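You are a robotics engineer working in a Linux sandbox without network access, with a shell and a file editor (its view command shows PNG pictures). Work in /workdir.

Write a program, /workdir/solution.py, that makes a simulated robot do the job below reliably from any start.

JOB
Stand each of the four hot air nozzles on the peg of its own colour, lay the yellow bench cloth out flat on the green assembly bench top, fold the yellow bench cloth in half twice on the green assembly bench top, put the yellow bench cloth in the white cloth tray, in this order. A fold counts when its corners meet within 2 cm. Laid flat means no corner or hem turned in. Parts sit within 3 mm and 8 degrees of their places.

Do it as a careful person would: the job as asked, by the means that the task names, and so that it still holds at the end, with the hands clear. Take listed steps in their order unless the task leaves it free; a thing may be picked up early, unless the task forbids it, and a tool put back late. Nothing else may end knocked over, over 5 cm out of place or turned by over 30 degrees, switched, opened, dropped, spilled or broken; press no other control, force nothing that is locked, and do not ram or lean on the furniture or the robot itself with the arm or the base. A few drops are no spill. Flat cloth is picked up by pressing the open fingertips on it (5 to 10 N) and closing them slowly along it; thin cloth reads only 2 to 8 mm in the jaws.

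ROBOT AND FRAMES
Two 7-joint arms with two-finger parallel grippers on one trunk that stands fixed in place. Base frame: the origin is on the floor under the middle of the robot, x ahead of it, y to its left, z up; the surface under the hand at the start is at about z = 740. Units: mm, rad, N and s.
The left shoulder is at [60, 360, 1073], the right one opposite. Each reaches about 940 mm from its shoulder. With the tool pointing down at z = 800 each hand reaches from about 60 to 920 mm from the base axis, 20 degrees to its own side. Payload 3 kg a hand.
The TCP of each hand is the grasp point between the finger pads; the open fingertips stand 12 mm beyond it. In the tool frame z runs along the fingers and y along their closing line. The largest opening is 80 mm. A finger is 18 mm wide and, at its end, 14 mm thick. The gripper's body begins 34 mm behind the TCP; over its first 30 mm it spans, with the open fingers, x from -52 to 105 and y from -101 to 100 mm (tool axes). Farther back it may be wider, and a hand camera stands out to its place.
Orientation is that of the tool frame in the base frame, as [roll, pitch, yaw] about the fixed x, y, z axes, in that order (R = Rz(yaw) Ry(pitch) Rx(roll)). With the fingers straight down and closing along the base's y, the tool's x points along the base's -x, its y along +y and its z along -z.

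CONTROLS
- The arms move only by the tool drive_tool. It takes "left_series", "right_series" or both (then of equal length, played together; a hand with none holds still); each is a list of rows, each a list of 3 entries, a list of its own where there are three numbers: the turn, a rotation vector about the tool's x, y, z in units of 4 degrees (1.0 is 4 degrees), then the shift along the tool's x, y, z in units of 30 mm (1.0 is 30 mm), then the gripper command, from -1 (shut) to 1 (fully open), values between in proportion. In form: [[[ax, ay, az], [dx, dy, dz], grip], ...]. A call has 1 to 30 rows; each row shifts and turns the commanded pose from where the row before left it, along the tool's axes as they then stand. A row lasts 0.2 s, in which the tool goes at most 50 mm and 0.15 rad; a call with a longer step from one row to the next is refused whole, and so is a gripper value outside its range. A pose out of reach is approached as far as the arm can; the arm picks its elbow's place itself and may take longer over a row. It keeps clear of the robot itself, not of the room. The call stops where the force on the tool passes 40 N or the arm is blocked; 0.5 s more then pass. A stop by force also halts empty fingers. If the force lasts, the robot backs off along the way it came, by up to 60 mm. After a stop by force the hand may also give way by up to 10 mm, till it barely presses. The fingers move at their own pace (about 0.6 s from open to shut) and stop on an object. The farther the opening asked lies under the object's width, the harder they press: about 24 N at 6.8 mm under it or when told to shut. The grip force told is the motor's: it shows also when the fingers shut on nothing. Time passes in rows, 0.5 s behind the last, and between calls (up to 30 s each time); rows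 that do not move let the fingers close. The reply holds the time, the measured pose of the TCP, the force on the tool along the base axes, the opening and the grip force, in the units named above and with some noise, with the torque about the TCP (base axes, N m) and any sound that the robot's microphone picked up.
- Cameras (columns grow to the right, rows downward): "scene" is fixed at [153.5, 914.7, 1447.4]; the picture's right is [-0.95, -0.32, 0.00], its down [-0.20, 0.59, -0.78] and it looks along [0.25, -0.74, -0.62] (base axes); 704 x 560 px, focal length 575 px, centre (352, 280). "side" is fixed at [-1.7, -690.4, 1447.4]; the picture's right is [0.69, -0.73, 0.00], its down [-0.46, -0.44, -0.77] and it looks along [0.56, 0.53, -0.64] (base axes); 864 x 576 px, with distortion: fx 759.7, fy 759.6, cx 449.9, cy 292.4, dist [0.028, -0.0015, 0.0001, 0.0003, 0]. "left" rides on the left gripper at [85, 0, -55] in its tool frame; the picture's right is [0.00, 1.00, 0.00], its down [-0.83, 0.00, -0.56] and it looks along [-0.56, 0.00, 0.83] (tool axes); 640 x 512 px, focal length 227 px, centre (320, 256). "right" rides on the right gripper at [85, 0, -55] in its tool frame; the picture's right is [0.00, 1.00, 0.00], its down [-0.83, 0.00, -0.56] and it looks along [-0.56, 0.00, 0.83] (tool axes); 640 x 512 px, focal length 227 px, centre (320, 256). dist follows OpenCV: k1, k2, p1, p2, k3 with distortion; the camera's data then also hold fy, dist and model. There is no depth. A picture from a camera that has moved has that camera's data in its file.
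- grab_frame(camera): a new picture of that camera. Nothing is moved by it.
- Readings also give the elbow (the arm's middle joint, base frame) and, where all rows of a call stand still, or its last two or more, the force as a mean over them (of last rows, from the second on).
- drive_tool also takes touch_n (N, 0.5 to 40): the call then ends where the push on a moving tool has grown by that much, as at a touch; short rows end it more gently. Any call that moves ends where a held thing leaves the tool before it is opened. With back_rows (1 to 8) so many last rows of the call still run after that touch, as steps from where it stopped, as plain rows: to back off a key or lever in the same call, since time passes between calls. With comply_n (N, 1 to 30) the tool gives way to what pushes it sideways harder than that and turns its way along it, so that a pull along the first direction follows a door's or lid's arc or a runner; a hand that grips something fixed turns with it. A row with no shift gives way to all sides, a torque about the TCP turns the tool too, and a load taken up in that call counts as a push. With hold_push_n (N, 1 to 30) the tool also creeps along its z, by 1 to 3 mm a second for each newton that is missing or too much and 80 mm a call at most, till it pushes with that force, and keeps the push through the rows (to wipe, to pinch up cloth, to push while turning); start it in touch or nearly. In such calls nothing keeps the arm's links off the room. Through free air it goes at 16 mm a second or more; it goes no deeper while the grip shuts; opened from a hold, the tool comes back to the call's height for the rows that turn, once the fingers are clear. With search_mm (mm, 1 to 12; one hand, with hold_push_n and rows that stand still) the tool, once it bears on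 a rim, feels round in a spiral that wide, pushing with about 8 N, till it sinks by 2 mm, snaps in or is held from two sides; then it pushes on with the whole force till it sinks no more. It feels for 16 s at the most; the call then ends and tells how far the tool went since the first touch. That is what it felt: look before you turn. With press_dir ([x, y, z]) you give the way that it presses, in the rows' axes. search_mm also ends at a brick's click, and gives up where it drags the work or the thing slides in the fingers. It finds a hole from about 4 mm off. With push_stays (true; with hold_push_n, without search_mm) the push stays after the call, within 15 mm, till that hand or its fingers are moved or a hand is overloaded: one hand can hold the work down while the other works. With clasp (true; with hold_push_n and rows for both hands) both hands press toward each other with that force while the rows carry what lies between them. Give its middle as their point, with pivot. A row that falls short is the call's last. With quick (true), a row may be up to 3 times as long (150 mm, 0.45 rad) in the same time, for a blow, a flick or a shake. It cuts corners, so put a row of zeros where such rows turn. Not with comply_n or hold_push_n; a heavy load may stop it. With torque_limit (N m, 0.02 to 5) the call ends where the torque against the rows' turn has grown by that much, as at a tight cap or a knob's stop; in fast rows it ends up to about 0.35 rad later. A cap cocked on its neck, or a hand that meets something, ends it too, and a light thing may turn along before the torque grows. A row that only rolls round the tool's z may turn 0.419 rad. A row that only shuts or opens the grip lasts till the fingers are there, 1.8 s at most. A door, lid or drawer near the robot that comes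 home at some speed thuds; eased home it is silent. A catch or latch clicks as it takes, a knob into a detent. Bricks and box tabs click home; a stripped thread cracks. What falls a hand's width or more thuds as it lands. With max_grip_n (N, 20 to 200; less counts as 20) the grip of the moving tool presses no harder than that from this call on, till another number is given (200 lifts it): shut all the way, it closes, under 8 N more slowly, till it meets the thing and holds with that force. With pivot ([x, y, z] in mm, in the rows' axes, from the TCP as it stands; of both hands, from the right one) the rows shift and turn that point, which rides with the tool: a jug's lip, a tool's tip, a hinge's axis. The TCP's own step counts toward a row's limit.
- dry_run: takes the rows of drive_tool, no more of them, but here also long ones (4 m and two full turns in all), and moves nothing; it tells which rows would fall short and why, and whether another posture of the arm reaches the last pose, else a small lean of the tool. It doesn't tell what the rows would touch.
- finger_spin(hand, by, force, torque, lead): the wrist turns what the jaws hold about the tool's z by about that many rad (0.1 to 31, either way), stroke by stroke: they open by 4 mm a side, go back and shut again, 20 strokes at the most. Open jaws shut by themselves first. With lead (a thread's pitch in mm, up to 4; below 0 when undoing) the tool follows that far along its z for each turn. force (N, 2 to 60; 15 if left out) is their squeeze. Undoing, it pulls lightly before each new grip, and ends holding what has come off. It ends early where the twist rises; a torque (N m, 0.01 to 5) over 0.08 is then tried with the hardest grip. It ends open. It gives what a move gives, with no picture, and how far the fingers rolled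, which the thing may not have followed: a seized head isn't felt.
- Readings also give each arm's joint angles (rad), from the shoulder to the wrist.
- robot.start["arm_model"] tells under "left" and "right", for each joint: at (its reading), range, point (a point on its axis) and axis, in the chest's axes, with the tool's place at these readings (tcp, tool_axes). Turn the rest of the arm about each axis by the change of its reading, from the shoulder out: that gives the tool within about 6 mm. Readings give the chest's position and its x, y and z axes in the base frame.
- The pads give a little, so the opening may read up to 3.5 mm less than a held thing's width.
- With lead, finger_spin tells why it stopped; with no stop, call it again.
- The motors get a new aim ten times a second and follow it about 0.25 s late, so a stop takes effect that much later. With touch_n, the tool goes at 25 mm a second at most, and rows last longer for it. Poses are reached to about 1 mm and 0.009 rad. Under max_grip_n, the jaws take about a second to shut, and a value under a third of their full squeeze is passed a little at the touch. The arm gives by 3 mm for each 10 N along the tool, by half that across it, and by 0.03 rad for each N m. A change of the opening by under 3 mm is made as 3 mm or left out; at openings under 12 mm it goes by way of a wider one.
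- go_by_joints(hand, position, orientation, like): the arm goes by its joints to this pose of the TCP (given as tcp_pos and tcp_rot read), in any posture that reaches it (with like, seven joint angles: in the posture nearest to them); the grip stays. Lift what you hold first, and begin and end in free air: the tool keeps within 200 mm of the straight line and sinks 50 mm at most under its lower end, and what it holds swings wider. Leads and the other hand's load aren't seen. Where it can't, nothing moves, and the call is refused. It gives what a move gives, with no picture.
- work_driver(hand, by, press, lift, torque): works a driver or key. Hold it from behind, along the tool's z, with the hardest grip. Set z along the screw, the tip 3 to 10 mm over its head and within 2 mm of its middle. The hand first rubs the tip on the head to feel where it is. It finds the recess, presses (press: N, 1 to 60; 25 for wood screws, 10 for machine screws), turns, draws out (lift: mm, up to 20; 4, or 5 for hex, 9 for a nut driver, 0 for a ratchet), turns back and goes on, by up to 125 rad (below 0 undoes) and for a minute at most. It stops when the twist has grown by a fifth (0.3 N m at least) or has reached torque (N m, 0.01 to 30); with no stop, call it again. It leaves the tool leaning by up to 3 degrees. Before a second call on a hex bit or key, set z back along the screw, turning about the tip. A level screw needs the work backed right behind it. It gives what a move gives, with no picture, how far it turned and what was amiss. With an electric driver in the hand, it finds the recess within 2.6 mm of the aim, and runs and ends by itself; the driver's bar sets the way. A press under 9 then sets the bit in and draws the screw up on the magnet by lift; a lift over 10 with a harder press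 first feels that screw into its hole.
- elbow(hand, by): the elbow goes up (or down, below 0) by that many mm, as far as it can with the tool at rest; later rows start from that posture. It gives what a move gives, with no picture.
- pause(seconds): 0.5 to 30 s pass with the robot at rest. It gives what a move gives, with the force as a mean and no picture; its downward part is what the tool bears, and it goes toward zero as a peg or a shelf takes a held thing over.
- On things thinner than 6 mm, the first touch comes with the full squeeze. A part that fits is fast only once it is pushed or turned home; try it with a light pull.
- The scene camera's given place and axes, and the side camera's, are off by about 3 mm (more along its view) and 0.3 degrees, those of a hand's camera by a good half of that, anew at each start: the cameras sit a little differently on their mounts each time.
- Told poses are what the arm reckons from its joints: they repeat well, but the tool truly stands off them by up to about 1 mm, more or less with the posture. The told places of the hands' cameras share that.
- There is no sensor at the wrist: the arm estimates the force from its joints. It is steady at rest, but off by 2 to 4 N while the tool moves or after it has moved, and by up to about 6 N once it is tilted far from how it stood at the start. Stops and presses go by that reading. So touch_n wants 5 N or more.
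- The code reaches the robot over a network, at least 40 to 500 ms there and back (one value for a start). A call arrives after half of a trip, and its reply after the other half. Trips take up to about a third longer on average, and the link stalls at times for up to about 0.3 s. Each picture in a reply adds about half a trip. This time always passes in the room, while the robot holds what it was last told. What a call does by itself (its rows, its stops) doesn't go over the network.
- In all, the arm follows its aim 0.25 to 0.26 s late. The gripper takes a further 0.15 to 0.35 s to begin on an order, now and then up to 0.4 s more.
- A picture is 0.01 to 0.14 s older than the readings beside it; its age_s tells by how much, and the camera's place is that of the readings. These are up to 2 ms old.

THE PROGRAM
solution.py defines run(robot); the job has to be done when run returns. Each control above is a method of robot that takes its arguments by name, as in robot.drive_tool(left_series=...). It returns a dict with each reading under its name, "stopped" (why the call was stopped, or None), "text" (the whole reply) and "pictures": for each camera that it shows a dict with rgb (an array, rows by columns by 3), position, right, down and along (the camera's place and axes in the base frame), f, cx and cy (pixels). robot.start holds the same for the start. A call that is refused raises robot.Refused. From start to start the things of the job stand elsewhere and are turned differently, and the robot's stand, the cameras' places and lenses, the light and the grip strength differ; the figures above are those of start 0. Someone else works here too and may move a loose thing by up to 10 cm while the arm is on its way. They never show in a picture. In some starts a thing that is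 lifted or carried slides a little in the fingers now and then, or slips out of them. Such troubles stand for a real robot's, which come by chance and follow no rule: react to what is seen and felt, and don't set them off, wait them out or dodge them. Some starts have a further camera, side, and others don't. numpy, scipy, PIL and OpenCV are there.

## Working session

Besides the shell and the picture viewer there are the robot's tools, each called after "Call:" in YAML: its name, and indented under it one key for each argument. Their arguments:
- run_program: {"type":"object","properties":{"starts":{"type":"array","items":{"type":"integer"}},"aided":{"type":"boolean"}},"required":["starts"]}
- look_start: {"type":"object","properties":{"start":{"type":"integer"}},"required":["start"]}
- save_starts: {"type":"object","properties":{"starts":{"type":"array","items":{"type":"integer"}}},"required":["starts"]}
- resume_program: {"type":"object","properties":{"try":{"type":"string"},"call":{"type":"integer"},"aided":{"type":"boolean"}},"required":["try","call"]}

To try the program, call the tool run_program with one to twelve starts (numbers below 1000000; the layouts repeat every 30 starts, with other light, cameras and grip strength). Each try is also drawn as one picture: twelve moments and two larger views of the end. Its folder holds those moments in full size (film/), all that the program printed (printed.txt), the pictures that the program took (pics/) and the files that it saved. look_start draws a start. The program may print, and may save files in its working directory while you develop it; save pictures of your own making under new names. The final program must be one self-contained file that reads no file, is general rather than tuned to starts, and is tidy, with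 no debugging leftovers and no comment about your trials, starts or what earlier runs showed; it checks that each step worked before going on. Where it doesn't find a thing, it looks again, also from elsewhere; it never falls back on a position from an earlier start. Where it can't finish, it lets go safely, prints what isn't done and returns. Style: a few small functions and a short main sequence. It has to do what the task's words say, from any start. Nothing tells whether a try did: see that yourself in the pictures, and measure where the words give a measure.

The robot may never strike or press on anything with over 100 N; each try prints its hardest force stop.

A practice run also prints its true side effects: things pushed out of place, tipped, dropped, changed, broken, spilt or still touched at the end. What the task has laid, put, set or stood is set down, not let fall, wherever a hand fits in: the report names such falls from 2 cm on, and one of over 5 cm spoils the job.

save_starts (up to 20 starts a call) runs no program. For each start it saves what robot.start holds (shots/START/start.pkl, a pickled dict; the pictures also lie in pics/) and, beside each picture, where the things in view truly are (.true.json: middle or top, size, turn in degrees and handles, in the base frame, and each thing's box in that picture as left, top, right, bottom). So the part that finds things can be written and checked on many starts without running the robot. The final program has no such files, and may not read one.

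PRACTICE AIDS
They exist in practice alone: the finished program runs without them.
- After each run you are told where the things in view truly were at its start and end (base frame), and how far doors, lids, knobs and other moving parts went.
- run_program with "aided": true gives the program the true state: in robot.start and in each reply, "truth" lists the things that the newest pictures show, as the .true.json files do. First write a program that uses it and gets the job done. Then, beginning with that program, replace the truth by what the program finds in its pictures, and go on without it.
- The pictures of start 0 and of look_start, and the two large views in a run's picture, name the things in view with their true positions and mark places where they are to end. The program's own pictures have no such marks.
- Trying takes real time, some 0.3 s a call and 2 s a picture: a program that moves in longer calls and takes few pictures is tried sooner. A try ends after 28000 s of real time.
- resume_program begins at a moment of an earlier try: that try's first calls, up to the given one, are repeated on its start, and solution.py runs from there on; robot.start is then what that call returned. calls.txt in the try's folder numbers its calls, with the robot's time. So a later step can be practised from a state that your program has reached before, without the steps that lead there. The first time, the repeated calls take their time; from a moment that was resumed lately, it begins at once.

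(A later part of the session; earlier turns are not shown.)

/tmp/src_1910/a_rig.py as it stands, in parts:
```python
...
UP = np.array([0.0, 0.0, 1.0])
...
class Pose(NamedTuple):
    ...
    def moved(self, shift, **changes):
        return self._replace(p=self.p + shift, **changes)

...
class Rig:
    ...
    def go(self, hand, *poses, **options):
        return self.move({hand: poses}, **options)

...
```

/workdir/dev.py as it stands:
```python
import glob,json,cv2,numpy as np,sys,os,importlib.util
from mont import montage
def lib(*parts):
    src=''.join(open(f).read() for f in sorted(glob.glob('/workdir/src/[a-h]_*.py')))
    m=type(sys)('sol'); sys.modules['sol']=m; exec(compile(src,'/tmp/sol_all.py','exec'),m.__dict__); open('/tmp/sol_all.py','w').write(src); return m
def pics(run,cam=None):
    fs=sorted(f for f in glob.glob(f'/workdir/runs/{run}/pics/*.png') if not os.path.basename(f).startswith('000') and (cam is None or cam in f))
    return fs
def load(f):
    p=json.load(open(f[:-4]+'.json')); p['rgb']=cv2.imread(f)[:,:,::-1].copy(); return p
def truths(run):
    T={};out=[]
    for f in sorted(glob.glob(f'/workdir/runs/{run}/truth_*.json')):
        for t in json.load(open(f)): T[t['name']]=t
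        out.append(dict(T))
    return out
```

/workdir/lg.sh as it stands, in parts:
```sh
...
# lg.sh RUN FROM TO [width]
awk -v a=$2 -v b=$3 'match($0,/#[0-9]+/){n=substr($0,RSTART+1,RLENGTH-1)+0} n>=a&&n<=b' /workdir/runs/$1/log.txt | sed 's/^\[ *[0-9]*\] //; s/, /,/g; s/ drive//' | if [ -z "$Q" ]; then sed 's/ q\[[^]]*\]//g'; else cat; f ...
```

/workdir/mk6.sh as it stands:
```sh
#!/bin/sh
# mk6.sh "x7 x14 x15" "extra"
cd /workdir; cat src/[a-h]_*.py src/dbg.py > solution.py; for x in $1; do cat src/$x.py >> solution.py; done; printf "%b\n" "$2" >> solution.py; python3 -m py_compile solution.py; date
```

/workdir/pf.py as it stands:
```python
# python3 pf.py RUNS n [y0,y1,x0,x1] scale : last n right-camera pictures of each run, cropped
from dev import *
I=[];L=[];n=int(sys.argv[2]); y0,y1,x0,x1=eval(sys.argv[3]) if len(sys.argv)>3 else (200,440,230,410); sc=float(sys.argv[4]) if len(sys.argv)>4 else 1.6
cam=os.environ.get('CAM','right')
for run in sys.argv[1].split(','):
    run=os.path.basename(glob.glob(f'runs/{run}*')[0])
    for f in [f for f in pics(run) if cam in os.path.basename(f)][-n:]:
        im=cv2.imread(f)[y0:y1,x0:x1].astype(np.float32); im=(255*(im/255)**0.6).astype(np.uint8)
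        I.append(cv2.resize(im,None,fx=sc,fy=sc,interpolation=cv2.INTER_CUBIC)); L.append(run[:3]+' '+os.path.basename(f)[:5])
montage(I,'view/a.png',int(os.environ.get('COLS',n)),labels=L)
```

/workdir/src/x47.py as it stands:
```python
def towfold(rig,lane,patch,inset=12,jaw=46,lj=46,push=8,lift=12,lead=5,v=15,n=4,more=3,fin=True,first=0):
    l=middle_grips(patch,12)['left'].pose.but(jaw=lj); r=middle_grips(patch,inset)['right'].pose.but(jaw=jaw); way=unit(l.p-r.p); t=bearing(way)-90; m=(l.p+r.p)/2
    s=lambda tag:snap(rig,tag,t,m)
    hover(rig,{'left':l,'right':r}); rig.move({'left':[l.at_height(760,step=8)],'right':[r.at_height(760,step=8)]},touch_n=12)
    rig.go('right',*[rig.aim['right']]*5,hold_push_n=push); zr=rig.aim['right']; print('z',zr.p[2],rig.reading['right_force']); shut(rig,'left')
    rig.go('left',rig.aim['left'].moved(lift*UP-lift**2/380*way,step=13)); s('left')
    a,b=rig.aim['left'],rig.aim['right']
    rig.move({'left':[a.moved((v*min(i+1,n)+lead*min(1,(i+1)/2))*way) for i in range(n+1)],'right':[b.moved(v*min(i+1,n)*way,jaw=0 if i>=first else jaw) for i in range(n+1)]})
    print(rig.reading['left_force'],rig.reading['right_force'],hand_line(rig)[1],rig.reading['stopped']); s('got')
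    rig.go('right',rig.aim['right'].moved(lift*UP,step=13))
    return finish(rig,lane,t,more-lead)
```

```bash
cd /workdir; cat runs/112_start3/printed.txt; cat runs/114_start3/printed.txt runs/115_start3/printed.txt runs/118_start3/printed.txt; cat src/x33.py src/x35.py; sed -n '/^def on_lower_hem/,/^def /p' /tmp/src_1650/e_cloth_do.py /tmp/src_1815/e_cloth_do.py; python3 cs.py '120*' | cut -c1-900; sed -n 22,28p src/x29.py; for r in runs/08[9]* runs/09[0-4]*; do echo "$(basename $r) $(head -3 $r/printed.txt | cut -c1-210)"; done
```

```text
fold3 {}
at [[-148,-89,1],[150,-94,3],[151,-97,8],[-146,-93,3]] 35.6 35.9
peeled [[-146,-88,1],[148,-92,3],[148,-94,8],[-140,-92,3]] 35.6 35.9
got [[-139,-92,1],[137,-99,3],[136,-102,6],[-126,-98,2]] 35.6 3.8
hung [[-6,-91,39],[2,-97,39],[11,-95,46],[-14,-91,51]] 1.6 1.9
fold2 [212. 162. -57.] [[-5,2,5],[-4,-4,1],[6,-2,1],[3,4,8]] meet [7, 9, 10, 11, 12, 13]
probe {'kinds': [('p3', {}), ('rock', {'back': 10, 'rock': 15, 'inset': 3}), ('slow12', {'inset': 12, 'slow': 1}), ('rock', {'back': 10, 'rock': 15, 'inset': 3}), ('p3', {}), ('p3', {}), ('rock', {'back': 10, 'rock': 15, 'inset': 3}), ('slow12', {'inset': 12, 'slow': 1})]}
p3 0 o 2.7 z 755.1 [8, 35] | rock -60 o 2.2 z 754.5 [2, 20] | slow12 60 o 2.4 z 755.3 [4, 37] | rock -30 o 3.2 z 755.0 [3, 36] | p3 30 o 2.7 z 755.0 [3, 19] | p3 -90 o 2.4 z 755.2 [0, 15] | rock 90 o 2.4 z 755.6 [1, 3] | slow12 -45 o 4.1 z 756.1 [3, 30] | fold4 {}
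first [[-147,-89,1],[147,-96,3],[134,-107,7],[-126,-102,2]] 35.6 1.9
back [[-147,-89,1],[146,-96,3],[130,-108,7],[-125,-101,3]] 35.6 1.9
open [[-147,-89,1],[147,-96,3],[131,-106,8],[-127,-99,4]] 35.6 35.4
got [[-135,-95,1],[134,-101,3],[122,-109,7],[-119,-102,3]] 35.6 2.7
hung [[7,-109,44],[14,-115,47],[20,-104,50],[-12,-99,51]] 1.4 2.7
fold2 [213. 157. -59.] [[-7,-3,4],[0,-6,1],[11,-3,1],[-4,12,7]] meet [9, 11, 15, 19, 19, 22]
valley {}
at [[-148,-97,1],[150,-101,3],[151,-103,8],[-146,-101,3]] 31.6 32.1
got [[-144,-99,1],[147,-100,3],[131,-103,12],[-140,-104,3]] 2.4 1.6
up [[-144,-99,1],[137,-45,2],[65,-104,91],[-140,-104,3]] 2.4 1.6
down [[-144,-99,0],[9,6,17],[-132,-101,14],[-141,-103,1]] 2.4 1.6
fold2 [216. 179. -62.] [[-32,-27,1],[116,82,19],[-55,-24,9],[-29,-31,3]] meet [6, 24, 27, 184, 185, 201]
def seps(rig):
    v=rig.look('right'); c=np.array(SPY.truth['yellow bench cloth']['own_corners']); a=heading(30)
    far=c@a>(c@a).mean(); pairs=[(0,1),(2,3)] if far[0]!=far[1] else [(0,3),(1,2)]
    return np.array([abs((c[i]-c[j])@a) for i,j in pairs]),v
def tipped(p,tilt):
    tip=p.p+12*p.axes[:,2]; q=p.but(tilt=tilt); return q.but(p=tip-12*q.axes[:,2])
def probe(rig,lane,patch,kinds):
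    for pos,(name,o) in zip((0,-60,60,-30,30,-90,90,-45,45,0),kinds):
        e=middle_grips(patch,0,pos)['right'].pose; way=heading(e.yaw); jaw=o.get('jaw',36); push=o.get('push',7)
        g=tipped(e.moved(o.get('inset',3)*way,jaw=jaw),o.get('tilt',0))
        if rig.aim['right'].p[2]>800: hover(rig,{'right':g})
        else: rig.go('right',rig.aim['right'].at_height(775),g.at_height(775)); rig.aim['right']=rig.measured('right')
        rig.go('right',g.at_height(761,step=8)); d0,_=seps(rig); p=rig.aim['right']; rows=[p]*4
        if 'back' in o: p=p.moved(o['back']*way,step=4); rows.append(p)
        if 'rock' in o: p=tipped(p,o['rock']).but(step=8); rows.append(p)
        if o.get('slow'): rows+=[p.but(jaw=j) for j in np.arange(jaw-3.2,11,-3.2)]
        rig.go('right',*rows,*[p.but(jaw=0)]*3,hold_push_n=push); d1,_=seps(rig)
        print(name,pos,'o',rig.opening('right'),'z',rig.reading['right_tcp_pos'][2],(d0-d1).round().astype(int).tolist(),end=' | ')
        p=rig.aim['right']; q=tipped(p,o.get('tilt',0)).moved(-o.get('back',0)*way,jaw=jaw+4,step=8)
        rig.go('right',*[p.but(jaw=jaw+4)]*2,q,hold_push_n=7)
A=('p3',{}); B=('rock',dict(back=10,rock=15,inset=3)); C=('slow12',dict(inset=12,slow=1)); D=('p12',dict(inset=12))
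def edge_grip(hand, place, out, depth=22, roll=2):
    jaw = depth + 10
    pose = Pose(at_height(place - (depth - jaw / 2) * out, TOUCH_Z), bearing(out) + OUTWARD[hand], roll=-SIDE[hand] * roll, jaw=jaw)
    return Grip(pose, (2 - jaw / 2) * out)
def valley(rig,lane,patch,depth=22,roll=2,inset=18,push=10,arch=0.75,over=0,endz=762,sh=12,jaw=32,more=0):
    t=patch.box.turn; out=heading(t); mid=patch.middle; s=lambda tag:snap(rig,tag,t,mid)
    grips={}; ends={}
    for hand in HANDS:
        aside=SIDE[hand]*heading(t+90)
        far=patch.edge(patch.edge(mid+110*out,aside)-inset*aside,out); near=patch.edge(patch.edge(mid-110*out,aside)-inset*aside,-out)
        grips[hand]=edge_grip(hand,far,out,depth,roll); ends[hand]=near+(depth-2-over)*out
    hover(rig,{h:g.pose for h,g in grips.items()}); s('at')
    rig.move({hand: [grip.pose.at_height(760, step=8)] for hand, grip in grips.items()}, touch_n=12)
    for hand in ('right','left'):
        pose=rig.aim[hand]; g=grips[hand]
        rig.go(hand, *[pose] * 4, *(pose.moved(min(row / 4, 1) * g.slide, jaw=0) for row in range(1, 7)), hold_push_n=push)
    s('got')
    paths={}
    for hand in HANDS:
        a=rig.aim[hand]; b=at_height(ends[hand],endz); R=length(b-a.p)/2
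        paths[hand]=[a.but(p=a.p+(b-a.p)*(1-np.cos(w))/2+arch*R*np.sin(w)*UP,roll=0,step=20) for w in np.radians(np.linspace(0,180,13)[1:])]
    rig.move({h:p[:4] for h,p in paths.items()}); s('up')
    rig.move({h:p[4:] for h,p in paths.items()}); s('down')
    release(rig,HANDS,-sh*out,jaw); patch=find_cloth(rig,lane); rel('fold2',patch); return patch
def on_lower_hem(rig, grip, bite=3):
    """The right hand's grip, placed from close by so that its fingertips' edges come down just inside the outline."""
    patch, inward = cloth_patch(rig.look("right")), heading(grip.pose.yaw)
    if not patch:
        raise Slipped
    place = patch.edge(grip.pose.p + 15 * inward, -inward) + bite * inward
    return grip._replace(pose=grip.pose.but(p=place - grip.pose.axes @ (9, 0, 12)))


def crease_grip(patch, depth=22):
== 120_start20
 put_cloth_away lane (371.0,20.0,Tray(555.2,372.1,16.4))
#14 [173,160,-76] mid [526,97] A21276 0.17 diagonal r3.8 r l35.4******* SLIP#33[nip<nip<nip<pinch<pinch<take_tip<take_tip<take_diagonal<lay_flat]
#41 [171,134,-53] mid [548,38] A16017 0.12 diagonal l3.8 l r3.5* r205 larm l4.1 l317 r5.9 r295 l2.4 l299 short_hem l35.4******* SLIP#107[nip<nip<nip<pinch<pinch<take_short_hem<lay_flat]
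#113 [411,283,71] mid [502,26] A77126 0.61 diagonal r1.9 r l2.7 l378 short_hem l2.4 spread:180
#145 [420,297,-0.6] mid [587,14] A121298 blunt 10/5/4/16 flaw 24/23/24/21 L [398,398] W [280,289] []  meet [274,279,396,397,468,499] 0.96 s:26 s:18 s:26 s:18
#158 [423,302,0.5] mid [591,18] A123870 blunt 3/5/4/14 flaw 20/6/22/15 L [404,398] W [295,293] []  meet [279,292,399,404,486,499] 0.98 r2.7 l2.7 spread:90
#171 [423,272,0.8] mid [598,9] A111600 blunt 5/0/13/4 flaw 51/35/2/20 0.89 withdraw
   [1238] #173 t=453.7 driv
== 120_start22
 put_cloth_away lane (350,-62.9,Tray(525.1,291.2,-7.6))
#14 [173,157,-66] mid [523,-14] A20533 0.16 diagonal l2.6 l r2.6 r363 short_hem r2.1 spread:180
#45 [348,302,14] mid [533,-36] A88553 0.71 s:26
#53 [377,300,13] mid [522,-43] A92898 0.75 r1.8 l6.6* spread:-180
#66 [376,298,0.9] mid [572,-65] A109519 blunt -2/3/2/5 flaw 10/8/57/48 0.9 s:26 s:26
#76 [420,296,0.8] mid [549,-65] A122476 blunt 12/2/1/5 flaw 10/19/10/17 L [408,408] W [280,290] []  meet [280,294,412,413,499,507] 0.99 s:18
#84 [421,298,0.9] mid [549,-65] A122909 blunt 8/0/2/5 flaw 9/12/9/12 L [412,408] W [286,291] [0]  meet [287,294,413,415,505,507] 0.99 r2.2 l2.6 spread:-90
#96 [425,267,-3] mid [576,-65] A108847 blunt 0/7/2/1 flaw 55/41/12/15 0.87 s:26 s:26 s:26
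#107 [418,300,-7] mid [578,-90] A122331 blunt 4/8/3/1 flaw 6/12/11/18 L [401,412] W [288,292] []  meet [289,297,402,414,501,503] 0.99 s:18
#111 [419,299,-7] mid [578,-90] A122492 blunt 5/5/3/1 flaw 6/11/8/19 L [401,414] W [289,292] []  meet [293,297,402,414,501,505] 0.99 smooth
#116 [421,299,-10] mid [609,-104] A122107 blunt 3/5/1/4 flaw 8/14/11/10 L [408,411] W [285,290] [0]  meet [289,294,410,412,500,508] 0.99 r2.2** l2.2 spread:0
#130 [391,298,-0.5] mid [555,-62] A113968 blunt 3/5/-1/0 flaw 8/10/37/36 0.94 s:26 s:26
#138 [420,299,-0.3] mid [570,-61] A122818 blunt 3/5/1/5 flaw 14/8/12/4 L [412,410] W [291,284] []  meet [287,292,414,417,505,507] 1.0 smooth
#143 [420,298,0.2] mid [600,-62] A122794 blunt 2/5/-1/5 flaw 7/12/12/5 L [413,410] W [287,290] [0] FLAT meet [291,293,415,415,507,508] 1.0 fold_once r3.8 l1.4
#154 [313,212,29] mid [527,-67] A63318 L [307,295] W [193,190] []  meet [22,22,274,291,294,311] 0.52 withdraw
   [ 861] #156 t=431.5 driv
== 120_start3
 put_cloth_away lane (371.0,48.0,Tray(594.7,396.1,-1.8))
#14 [211,151,81] mid [513,77] A20062 0.16 diagonal l3.2 l r2.7 r283 l3.5 l325 r2.7 r314 short_hem l1.9 spread:180
#69 [410,297,0.5] mid [588,54] A109599 blunt -23/6/1/2 flaw 8/54/28/52 0.88 s:26 s:26
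#78 [423,295,-2] mid [585,54] A110890 blunt -28/6/1/2 flaw 7/98/25/7 0.89 r2.4 l1.6 spread:90 F#86
#90 [421,270,-0.1] mid [602,40] A106728 blunt 17/8/5/3 flaw 39/78/18/31 0.86 s:26 s:26 s:26
#99 [417,301,0.2] mid [598,58] A121204 blunt 16/-1/5/5 flaw 9/26/17/30 L [394,400] W [287,291] []  meet [273,297,399,402,478,504] 0.97 s:18
#106 [418,300,0.0] mid [598,58] A121665 blunt 14/-1/5/5 flaw 8/22/16/26 L [397,401] W [287,292] []  meet [276,297,402,402,482,504] 0.98 r2.4 l2.2 spread:-180
#119 [390,299,1] mid [592,53] A113282 blunt 2/9/12/1 flaw 19/11/50/46 0.91 s:26 s:26
#128 [420,298,1] mid [576,53] A122629 blunt 1/4/12/1 flaw 18/14/7/17 L [407,414] W [284,285] []  meet [278,285,402,413,481,509] 0.99 s:18
#134 [421,297,1] mid [577,52] A122756 blunt 2/3/6/1 flaw 11/14/8/10 L [411,414] W [283,288] []  meet [284,285,409,413,490,509] 0.99 smooth
#139 [419,301,3] mid [608,58] A122118 blunt 1/4/6/-2 flaw 8/11/7/11 L [412,413] W [286,289] [0] FLAT meet [286,287,409,414,491,511] 0.99 fold_once r2.4 l2.2
#151 [312,212,30] mid [552,42] A63609 L [307,294] W [203,188] []  meet [20,29,273,287,296,310] 0.52 diagonal l2.4 l r1.9 r248 l3.0 l410 short_hem l1.9** spread:180
#197 [416,243,-1] mid [584,64] A86987 0.68 withdraw
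   [1221] #199 t=513.7 driv
== 120_start7
 put_cloth_away lane (372.0,32.8,Tray(598.6,388.1,-11.5))
#14 [217,182,-83] mid [554,76] A26293 0.21 diagonal l1.7 l r2.3 r360 short_hem l2.6 spread:180
#46 [392,303,-10] mid [573,7] A111018 blunt 1/1/4/6 flaw 8/13/36/75 0.87 s:26 s:26
#55 [420,301,-11] mid [554,10] A120408 blunt 10/3/4/6 flaw 6/31/9/41 0.96 s:26 s:26 s:26 s:18 s:26
#70 [421,301,-10] mid [552,10] A122241 blunt 12/3/3/6 flaw 7/21/10/38 L [379,409] W [295,292] []  meet [290,292,404,409,498,501] 0.98 r7.0*** l2.6 spread:-90
#85 [425,274,-3] mid [599,51] A112312 blunt -5/1/-1/2 flaw 28/30/7/13 0.89 s:26 s:26 s:26
#95 [425,302,-4] mid [598,37] A124800 blunt 3/1/1/2 flaw 6/4/7/6 L [413,419] W [292,297] [0] FLAT meet [283,296,408,417,497,510] 0.99 fold_once r2.6** l1.7
#108 [304,228,29] mid [556,24] A67348 L [297,296] W [221,213] []  meet [29,30,294,296,296,300] 0.54 diagonal l2.6 l r2.6 r270 l2.6 l387 short_hem l35.7******* SLIP#151[nip<nip<nip<pinch<pinch<take_short_hem<lay_flat]
#157 [482,261,-86] mid [492,35] A71911 0.55 withdraw
   [ 988] #159 t=442.5 driv
def side(rig,lane,patch,depth=34,roll=1.5,push=14):
    l=middle_grips(patch,10,0,jaw=38,push=12)['left']; e=middle_grips(patch,0,0)['right'].pose.p; way=unit(l.pose.p-e)
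    t=bearing(way)-90; r=edge_grip(e,way,depth,t); r=r._replace(pose=r.pose.but(roll=np.sign(r.pose.roll)*roll),push=push); l=l._replace(pose=l.pose.but(tilt=12))
    s=lambda tag:snap(rig,tag,t,hand_line(rig)[0])
    rig.move({'right':[r.pose.at_height(850)]}); hover(rig,{'right':r.pose}); rig.go('right',r.pose.at_height(760,step=8)); s('open')
    pinch(rig,{'right':r}); s('got')
    rig.go('right',rig.aim['right'].at_height(810,step=12)); s('up')
089_start16 ridge {}
open [[147,-90,1],[-146,-86,1],[-145,-90,2],[148,-91,3]] 4.0 37.6
got [[133,-93,1],[-134,-87,1],[-122,-96,2],[129,-95,2]] 4.0 3.0
090_start16 ridge {'first': 835, 'fwd': 22, 'inset': 22}
open [[143,-81,1],[-145,-72,1],[-145,-74,2],[144,-82,3]] 3.6 37.6
got [[129,-84,1],[-134,-75,1],[-128,-80,2],[108,-90,2]] 3.6 4.0
091_start16 side {}
open [[136,-45,1],[-161,-39,1],[-161,-44,2],[136,-47,3]] 79.9 43.9
got [[121,-60,3],[-149,-55,1],[-140,-61,1],[124,-63,5]] 79.9 3.0
092_start16 peel {}
peeled [[147,-106,1],[-146,-101,1],[-145,-107,1],[148,-109,2]] 37.6 35.6
got [[127,-111,1],[-133,-105,1],[-131,-110,1],[128,-114,3]] 2.6 3.6
093_start16 knead {}
shut [[134,-106,1],[-133,-103,1],[-130,-108,1],[132,-110,2]] 79.9 4.0
open [[142,-101,1],[-139,-99,1],[-137,-104,1],[143,-104,2]] 79.9 35.3
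094_start16 {} stow2 {}
r 7 3.6; l 7 4.3; 
fold2 [218. 158. -61.] [[1,0,3],[-5,4,2],[-3,-1,3],[7,-3,2]] meet [4, 6, 7, 7, 10, 14]
```

```bash
cd /workdir; rm -rf lock/*; ./mk6.sh "x7 x14 x21 x32 x47" "V=[(towfold,dict(v=20,n=4,first=1,push=14,lead=8,inset=10))]"
```

```text
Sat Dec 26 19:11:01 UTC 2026
```

Call:
resume_program:
  try: "088_start3"
  call: 94
  aided: true

```text
start 3: the program ran to its end; ended at 259 s after 18 calls; force stops 0; side effects: none; picture: runs/140_start3/film.png
truly, at the start (base frame, mm): fine nozzle middle [532.0, -395.0, 769.0], turned 90.0 degrees; small nozzle middle [430.0, -433.0, 751.0], turned 159.0 degrees; medium nozzle middle [526.0, -256.0, 769.0], turned -178.0 degrees; wide nozzle middle [398.0, -306.0, 752.0], turned 128.0 degrees; yellow bench cloth middle [518.0, 77.0, 763.0], its own corners [[576.0, 89.0, 741.0], [587.0, 11.0, 757.0], [440.0, 18.0, 742.0], [519.0, 198.0, 741.0]], 16% lying open; green assembly bench top top [700.0, 60.0, 740.0], turned -90.0 degrees; white cloth tray top [596.0, 397.0, 744.0], turned 88.0 degrees; nozzle rack middle [585.0, -300.0, 760.0], turned -90.0 degrees; nozzle panel middle [535.0, -300.0, 744.0], turned -90.0 degrees; cloth tray middle [596.0, 397.0, 755.0], turned -92.0 degrees
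truly, at the end (base frame, mm): fine nozzle middle [532.0, -395.0, 769.0], turned 90.0 degrees; small nozzle middle [430.0, -433.0, 751.0], turned 159.0 degrees; medium nozzle middle [526.0, -256.0, 769.0], turned -178.0 degrees; wide nozzle middle [398.0, -306.0, 752.0], turned 128.0 degrees; yellow bench cloth middle [570.0, 55.0, 748.0], its own corners [[471.0, -22.0, 741.0], [522.0, 26.0, 741.0], [591.0, -80.0, 741.0], [586.0, -81.0, 745.0]], 32% lying open; green assembly bench top top [700.0, 60.0, 740.0], turned -90.0 degrees; white cloth tray top [596.0, 397.0, 744.0], turned 88.0 degrees; nozzle panel middle [535.0, -300.0, 744.0], turned -90.0 degrees; nozzle rack middle [585.0, -300.0, 760.0], turned -90.0 degrees
towfold {'v': 20, 'n': 4, 'first': 1, 'push': 14, 'lead': 8, 'inset': 10}
z 754.7 [-4.2, -1.7, 14.4]
left [[-147,-87,1],[150,-89,3],[151,-91,7],[-144,-91,3]] 2.7 46.2
[2.7, -4.3, 0.0] [0.7, 3.0, 11.5] 195.53693918222754 None
got [[-127,-18,1],[134,-14,3],[134,-16,7],[-122,-22,3]] 2.7 7.3
hung [[4,-32,1],[70,8,2],[4,-95,45],[-14,-95,48]] 2.7 2.2
fold2 [248. 225. -64.] [[-57,47,1],[10,68,1],[26,-58,1],[21,-56,5]] meet [6, 70, 125, 126, 129, 133]
```

```bash
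cd /workdir; CAM=right COLS=4 python3 pf.py 140_start3 4 150,450,170,470 1.6
```

```text
(no output)
```

View /workdir/view/a.png

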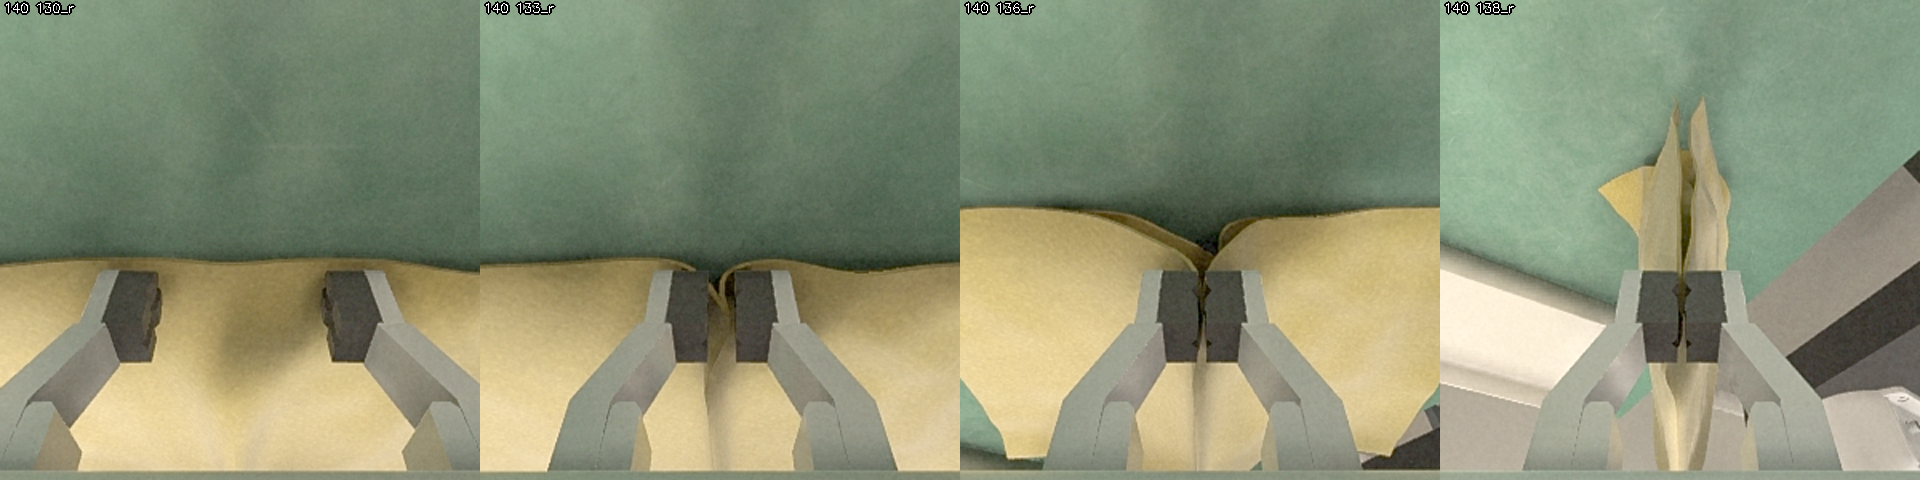

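```bash
cd /workdir; python3 - <<'EOF'
s=open('src/x47.py').read()
s=s.replace("""    rig.go('right',rig.aim['right'].moved(lift*UP,step=13))
""","""    rig.go('right',*[rig.aim['right'].moved(rise*UP)]*5); print(rig.reading['right_force'],rig.reading['right_tcp_pos']); s('eased')
    rig.go('right',rig.aim['right'].moved((lift-rise)*UP,step=13))
""").replace("first=0)","first=0,rise=3)")
open('src/x47.py','w').write(s)
EOF
rm -rf lock/*; ./mk6.sh "x7 x14 x21 x32 x47" "V=[(towfold,dict(v=20,n=4,first=1,push=12,lead=8,inset=10,jaw=50))]"
```

```text
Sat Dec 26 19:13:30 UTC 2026
```

Call:
resume_program:
  try: "088_start3"
  call: 94
  aided: true

```text
start 3: the program ran to its end; ended at 260 s after 20 calls; force stops 0; side effects: none; picture: runs/141_start3/film.png
truly, at the start (base frame, mm): fine nozzle middle [532.0, -395.0, 769.0], turned 90.0 degrees; small nozzle middle [430.0, -433.0, 751.0], turned 159.0 degrees; medium nozzle middle [526.0, -256.0, 769.0], turned -178.0 degrees; wide nozzle middle [398.0, -306.0, 752.0], turned 128.0 degrees; yellow bench cloth middle [518.0, 77.0, 763.0], its own corners [[576.0, 89.0, 741.0], [587.0, 11.0, 757.0], [440.0, 18.0, 742.0], [519.0, 198.0, 741.0]], 16% lying open; green assembly bench top top [700.0, 60.0, 740.0], turned -90.0 degrees; white cloth tray top [596.0, 397.0, 744.0], turned 88.0 degrees; nozzle rack middle [585.0, -300.0, 760.0], turned -90.0 degrees; nozzle panel middle [535.0, -300.0, 744.0], turned -90.0 degrees; cloth tray middle [596.0, 397.0, 755.0], turned -92.0 degrees
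truly, at the end (base frame, mm): fine nozzle middle [532.0, -395.0, 769.0], turned 90.0 degrees; small nozzle middle [430.0, -433.0, 751.0], turned 159.0 degrees; medium nozzle middle [526.0, -256.0, 769.0], turned -178.0 degrees; wide nozzle middle [398.0, -306.0, 752.0], turned 128.0 degrees; yellow bench cloth middle [603.0, 41.0, 744.0], its own corners [[587.0, -81.0, 743.0], [591.0, -78.0, 741.0], [599.0, -78.0, 741.0], [589.0, -83.0, 747.0]], 26% lying open; green assembly bench top top [700.0, 60.0, 740.0], turned -90.0 degrees; white cloth tray top [596.0, 397.0, 744.0], turned 88.0 degrees; nozzle panel middle [535.0, -300.0, 744.0], turned -90.0 degrees; nozzle rack middle [585.0, -300.0, 760.0], turned -90.0 degrees
towfold {'v': 20, 'n': 4, 'first': 1, 'push': 12, 'lead': 8, 'inset': 10, 'jaw': 50}
z 755.0 [-0.7, -0.8, 11.1]
left [[-147,-87,1],[149,-90,3],[149,-91,8],[-144,-91,3]] 2.7 50.0
[1.9, -5.0, -0.7] [-1.1, -1.2, 11.4] 195.39218721004966 None
got [[-128,-18,1],[131,-16,3],[130,-19,7],[-122,-23,3]] 2.7 4.3
[1.3, 2.1, 3.6] [555.3, 31.0, 755.2]
eased [[-128,-18,1],[131,-16,3],[130,-19,7],[-122,-23,3]] 2.7 3.2
hung [[-6,-93,43],[6,-94,44],[14,-96,45],[-15,-98,50]] 2.7 3.2
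fold2 [216. 155. -61.] [[-4,1,3],[1,2,1],[8,-2,1],[-4,-1,7]] meet [5, 5, 8, 8, 13, 13]
```

```bash
cd /workdir; CAM=right COLS=4 python3 pf.py 141_start3 4 150,450,170,470 1.6
```

```text
(no output)
```

```bash
cd /workdir; for s in 16 29 4; do grep -A16 -m1 "STEP stow" runs/138_start$s/log.txt | sed 's/ q\[[^]]*\]//g' | cut -c1-170; done; sed -n 12,30p src/x31.py
```

```text
STEP stow t=321.1 #128
[ 688] #129 t=323.7 drive  |l [593.2, 367.9, 1100.8] F[-0.8, -1.8, -0.1] o79.9 
[ 689] #130 pic left cloth [[604, -120, 751], [604, -121, 745], [625, -112, 741], [588, -116, 744]] 0.27
[ 693] #131 t=327.5 drive  |l [667.7, 37.8, 780.4] F[0.4, -0.5, -0.9] o32.0 
[ 695] #132 t=328.9 drive  |l [668.0, 39.4, 759.7] F[0.5, -1.2, -0.6] o32.0 
[ 705] #133 t=331.4 drive  |l [658.8, 32.9, 755.5] F[2.7, 2.4, 4.8] o5.0 
   NOTE l5.0
[ 710] #134 t=332.4 drive  |l [655.3, 32.3, 775.2] F[1.4, -1.0, -3.4] o4.6 
[ 739] #135 t=338.1 drive  |l [608.5, 427.9, 767.0] F[-0.1, -0.4, 0.0] o4.6 
[ 746] #136 t=340.7 drive  |l [608.6, 428.7, 866.7] F[0.0, 0.2, -2.0] o25.7 
[ 749] #137 t=343.5 drive  |l [584.2, 21.2, 1100.6] F[0.7, 0.0, -0.7] o79.5 
[ 750] #138 pic left cloth [[673, 279, 754], [672, 277, 749], [680, 294, 745], [665, 279, 752]] 0.26
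[ 753] #139 t=345.9 drive  |l [584.4, 300.6, 1099.0] F[-0.3, -1.1, 0.3] o79.5 
[ 754] #140 pic left cloth [[673, 279, 754], [672, 277, 749], [680, 294, 745], [665, 279, 752]] 0.26
   SEE box [211.7, 156.0, -14.2] mid [592.9, 371.5] area 32181 blunt 3/1/4/4 flaw 153/149/215/212 L [207.2, 204.8] W [149.1, 145.7] [2]  meet [5, 8, 8, 19, 19, 22] 0.26
[ 755] #141 t=348.1 drive  |l [591.9, 380.0, 1098.2] F[0.2, -0.5, -1.6] o79.5 
[ 756] #142 pic left cloth [[673, 279, 754], [672, 277, 749], [680, 294, 745], [665, 279, 752]] 0.26
STEP stow t=291.1 #109
[ 625] #110 t=294.1 drive  |l [644.8, 391.8, 1099.7] F[-0.5, 0.0, -0.7] o79.9 
[ 626] #111 pic left cloth [[615, -106, 743], [609, -109, 744], [612, -111, 745], [624, -102, 742]] 0.27
[ 629] #112 t=297.9 drive  |l [670.6, 54.5, 779.5] F[1.0, -0.4, -1.8] o32.0 
[ 632] #113 t=299.4 drive  |l [668.9, 53.8, 760.1] F[1.0, -0.4, -1.4] o32.0 
[ 642] #114 t=302.0 drive  |l [660.0, 46.6, 754.5] F[3.7, 3.2, 5.4] o2.0 
[ 646] #115 t=303.4 drive  |l [670.2, 54.4, 753.9] F[2.2, 1.3, 6.2] o41.9 
[ 654] #116 t=306.0 drive  |l [659.8, 46.7, 754.6] F[4.0, 1.7, 7.5] o2.0 
[ 659] #117 t=307.4 drive  |l [670.3, 54.8, 753.7] F[2.8, 2.6, 5.4] o51.5 
[ 668] #118 t=309.9 drive  |l [659.1, 45.1, 754.4] F[0.4, -0.1, 10.6] o2.0 
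[ 672] #119 t=311.3 drive  |l [671.5, 54.6, 753.8] F[4.3, 1.2, 7.6] o36.6 
[ 680] #120 t=313.9 drive  |l [658.9, 47.0, 754.7] F[3.7, 3.0, 4.1] o2.0 
[ 685] #121 t=315.2 drive  |l [669.3, 54.2, 754.0] F[3.1, -0.2, 1.8] o32.0 
   NOTE l32.0*******
SLIPPED nip:961 < nip:1436 < pinch:969 < pinch:1438 < stow:1287 < put_cloth_away:1307
[ 692] #122 t=318.2 drive  |l [668.6, 54.2, 851.5] F[1.1, -0.2, -2.2] o39.9 
[ 694] #123 t=321.4 drive  |l [468.4, 518.6, 999.7] F[-1.9, -1.8, -1.7] o79.9 
STEP stow t=303.7 #112
[ 662] #113 t=306.7 drive  |l [586.0, 381.6, 1100.1] F[0.3, -1.5, 0.4] o79.9 
[ 663] #114 pic left cloth [[609, -108, 741], [600, -108, 742], [588, -95, 746], [597, -85, 741]] 0.26
[ 666] #115 t=310.8 drive  |l [668.2, 55.0, 780.5] F[0.0, -0.3, -0.1] o31.6 
[ 669] #116 t=312.4 drive  |l [667.5, 58.0, 759.0] F[1.6, -1.3, -0.5] o31.6 
[ 678] #117 t=314.9 drive  |l [658.9, 49.6, 758.3] F[5.0, -1.0, 7.0] o3.1 
[ 682] #118 t=316.3 drive  |l [668.1, 57.9, 754.7] F[1.1, 0.5, 4.1] o41.8 
[ 690] #119 t=318.9 drive  |l [657.7, 50.8, 755.0] F[3.9, 1.2, 6.6] o3.4 
   NOTE l3.4**
[ 694] #120 t=320.1 drive  |l [655.4, 50.4, 776.5] F[1.9, -1.0, -1.0] o3.4 
[ 717] #121 t=325.7 drive  |l [577.6, 444.4, 768.7] F[-0.1, -2.7, 0.5] o3.4 
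[ 725] #122 t=328.4 drive  |l [578.1, 444.6, 868.8] F[0.6, -1.6, -0.2] o26.5 
[ 728] #123 t=332.0 drive  |l [583.9, 34.1, 1101.0] F[0.2, -0.3, 0.0] o79.9 
[ 730] #124 pic left cloth [[695, 331, 745], [692, 326, 746], [680, 326, 750], [662, 330, 745]] 0.26
[ 732] #125 t=334.8 drive  |l [584.7, 314.6, 1100.7] F[0.5, -2.3, -0.8] o79.9 
[ 733] #126 pic left cloth [[695, 331, 745], [692, 326, 746], [680, 326, 750], [662, 330, 745]] 0.26
   SEE box [213.0, 157.3, 6.6] mid [582.3, 388.5] area 32160 blunt 3/2/4/3 flaw 153/150/215/213 L [207.9, 205.1] W [147.1, 145.7] [2]  meet [6, 13, 17, 19, 30, 33] 0.26
def stow6(rig,lane,patch,s=0,h=803,low=775,L=160,snaps=(4,8),step=25,slope=0.7,depth=32):
    tray=lane.tray; a = heading(wrap(patch.box.turn + 90, 45, 180)); b=np.cross(UP,a)
    grip=edge_grip(patch.edge(patch.middle + s * b, a), -a, depth, bearing(a) - 90); grip=grip._replace(pose=grip.pose.but(roll=np.sign(grip.pose.roll)*2))
    epinch(rig,'left',grip,3.3,(7,7,12)); p=rig.aim['left']; off=np.degrees(np.arctan2(s,65))
    end=tray.point(-1.1*s,64-s/8,768); poses=[]
    for q,f in trailer(p.p,bearing(a)+off,end,tray.turn+90+off,L):
        y=(q-tray.point(0,0,0))@heading(tray.turn+90); z=min(np.interp(y,(-190,-130),(low,h)),768+length((q-end)[:2])*slope)
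        poses.append(eased(Pose(at_height(q,z),f-off-90,jaw=0,step=step),'left'))
    for i,j in zip((0,*snaps),(*snaps,len(poses))):
        hold(rig,{'left':poses[i:j]}); snapc(rig,j,poses[j-1].yaw+90)
    print(); release(rig, ["left"], jaw=26)
    patch=cloth_patch(look_down(rig,'left',lane.tray.point(0,0,1000))); rel('tray',patch)
```

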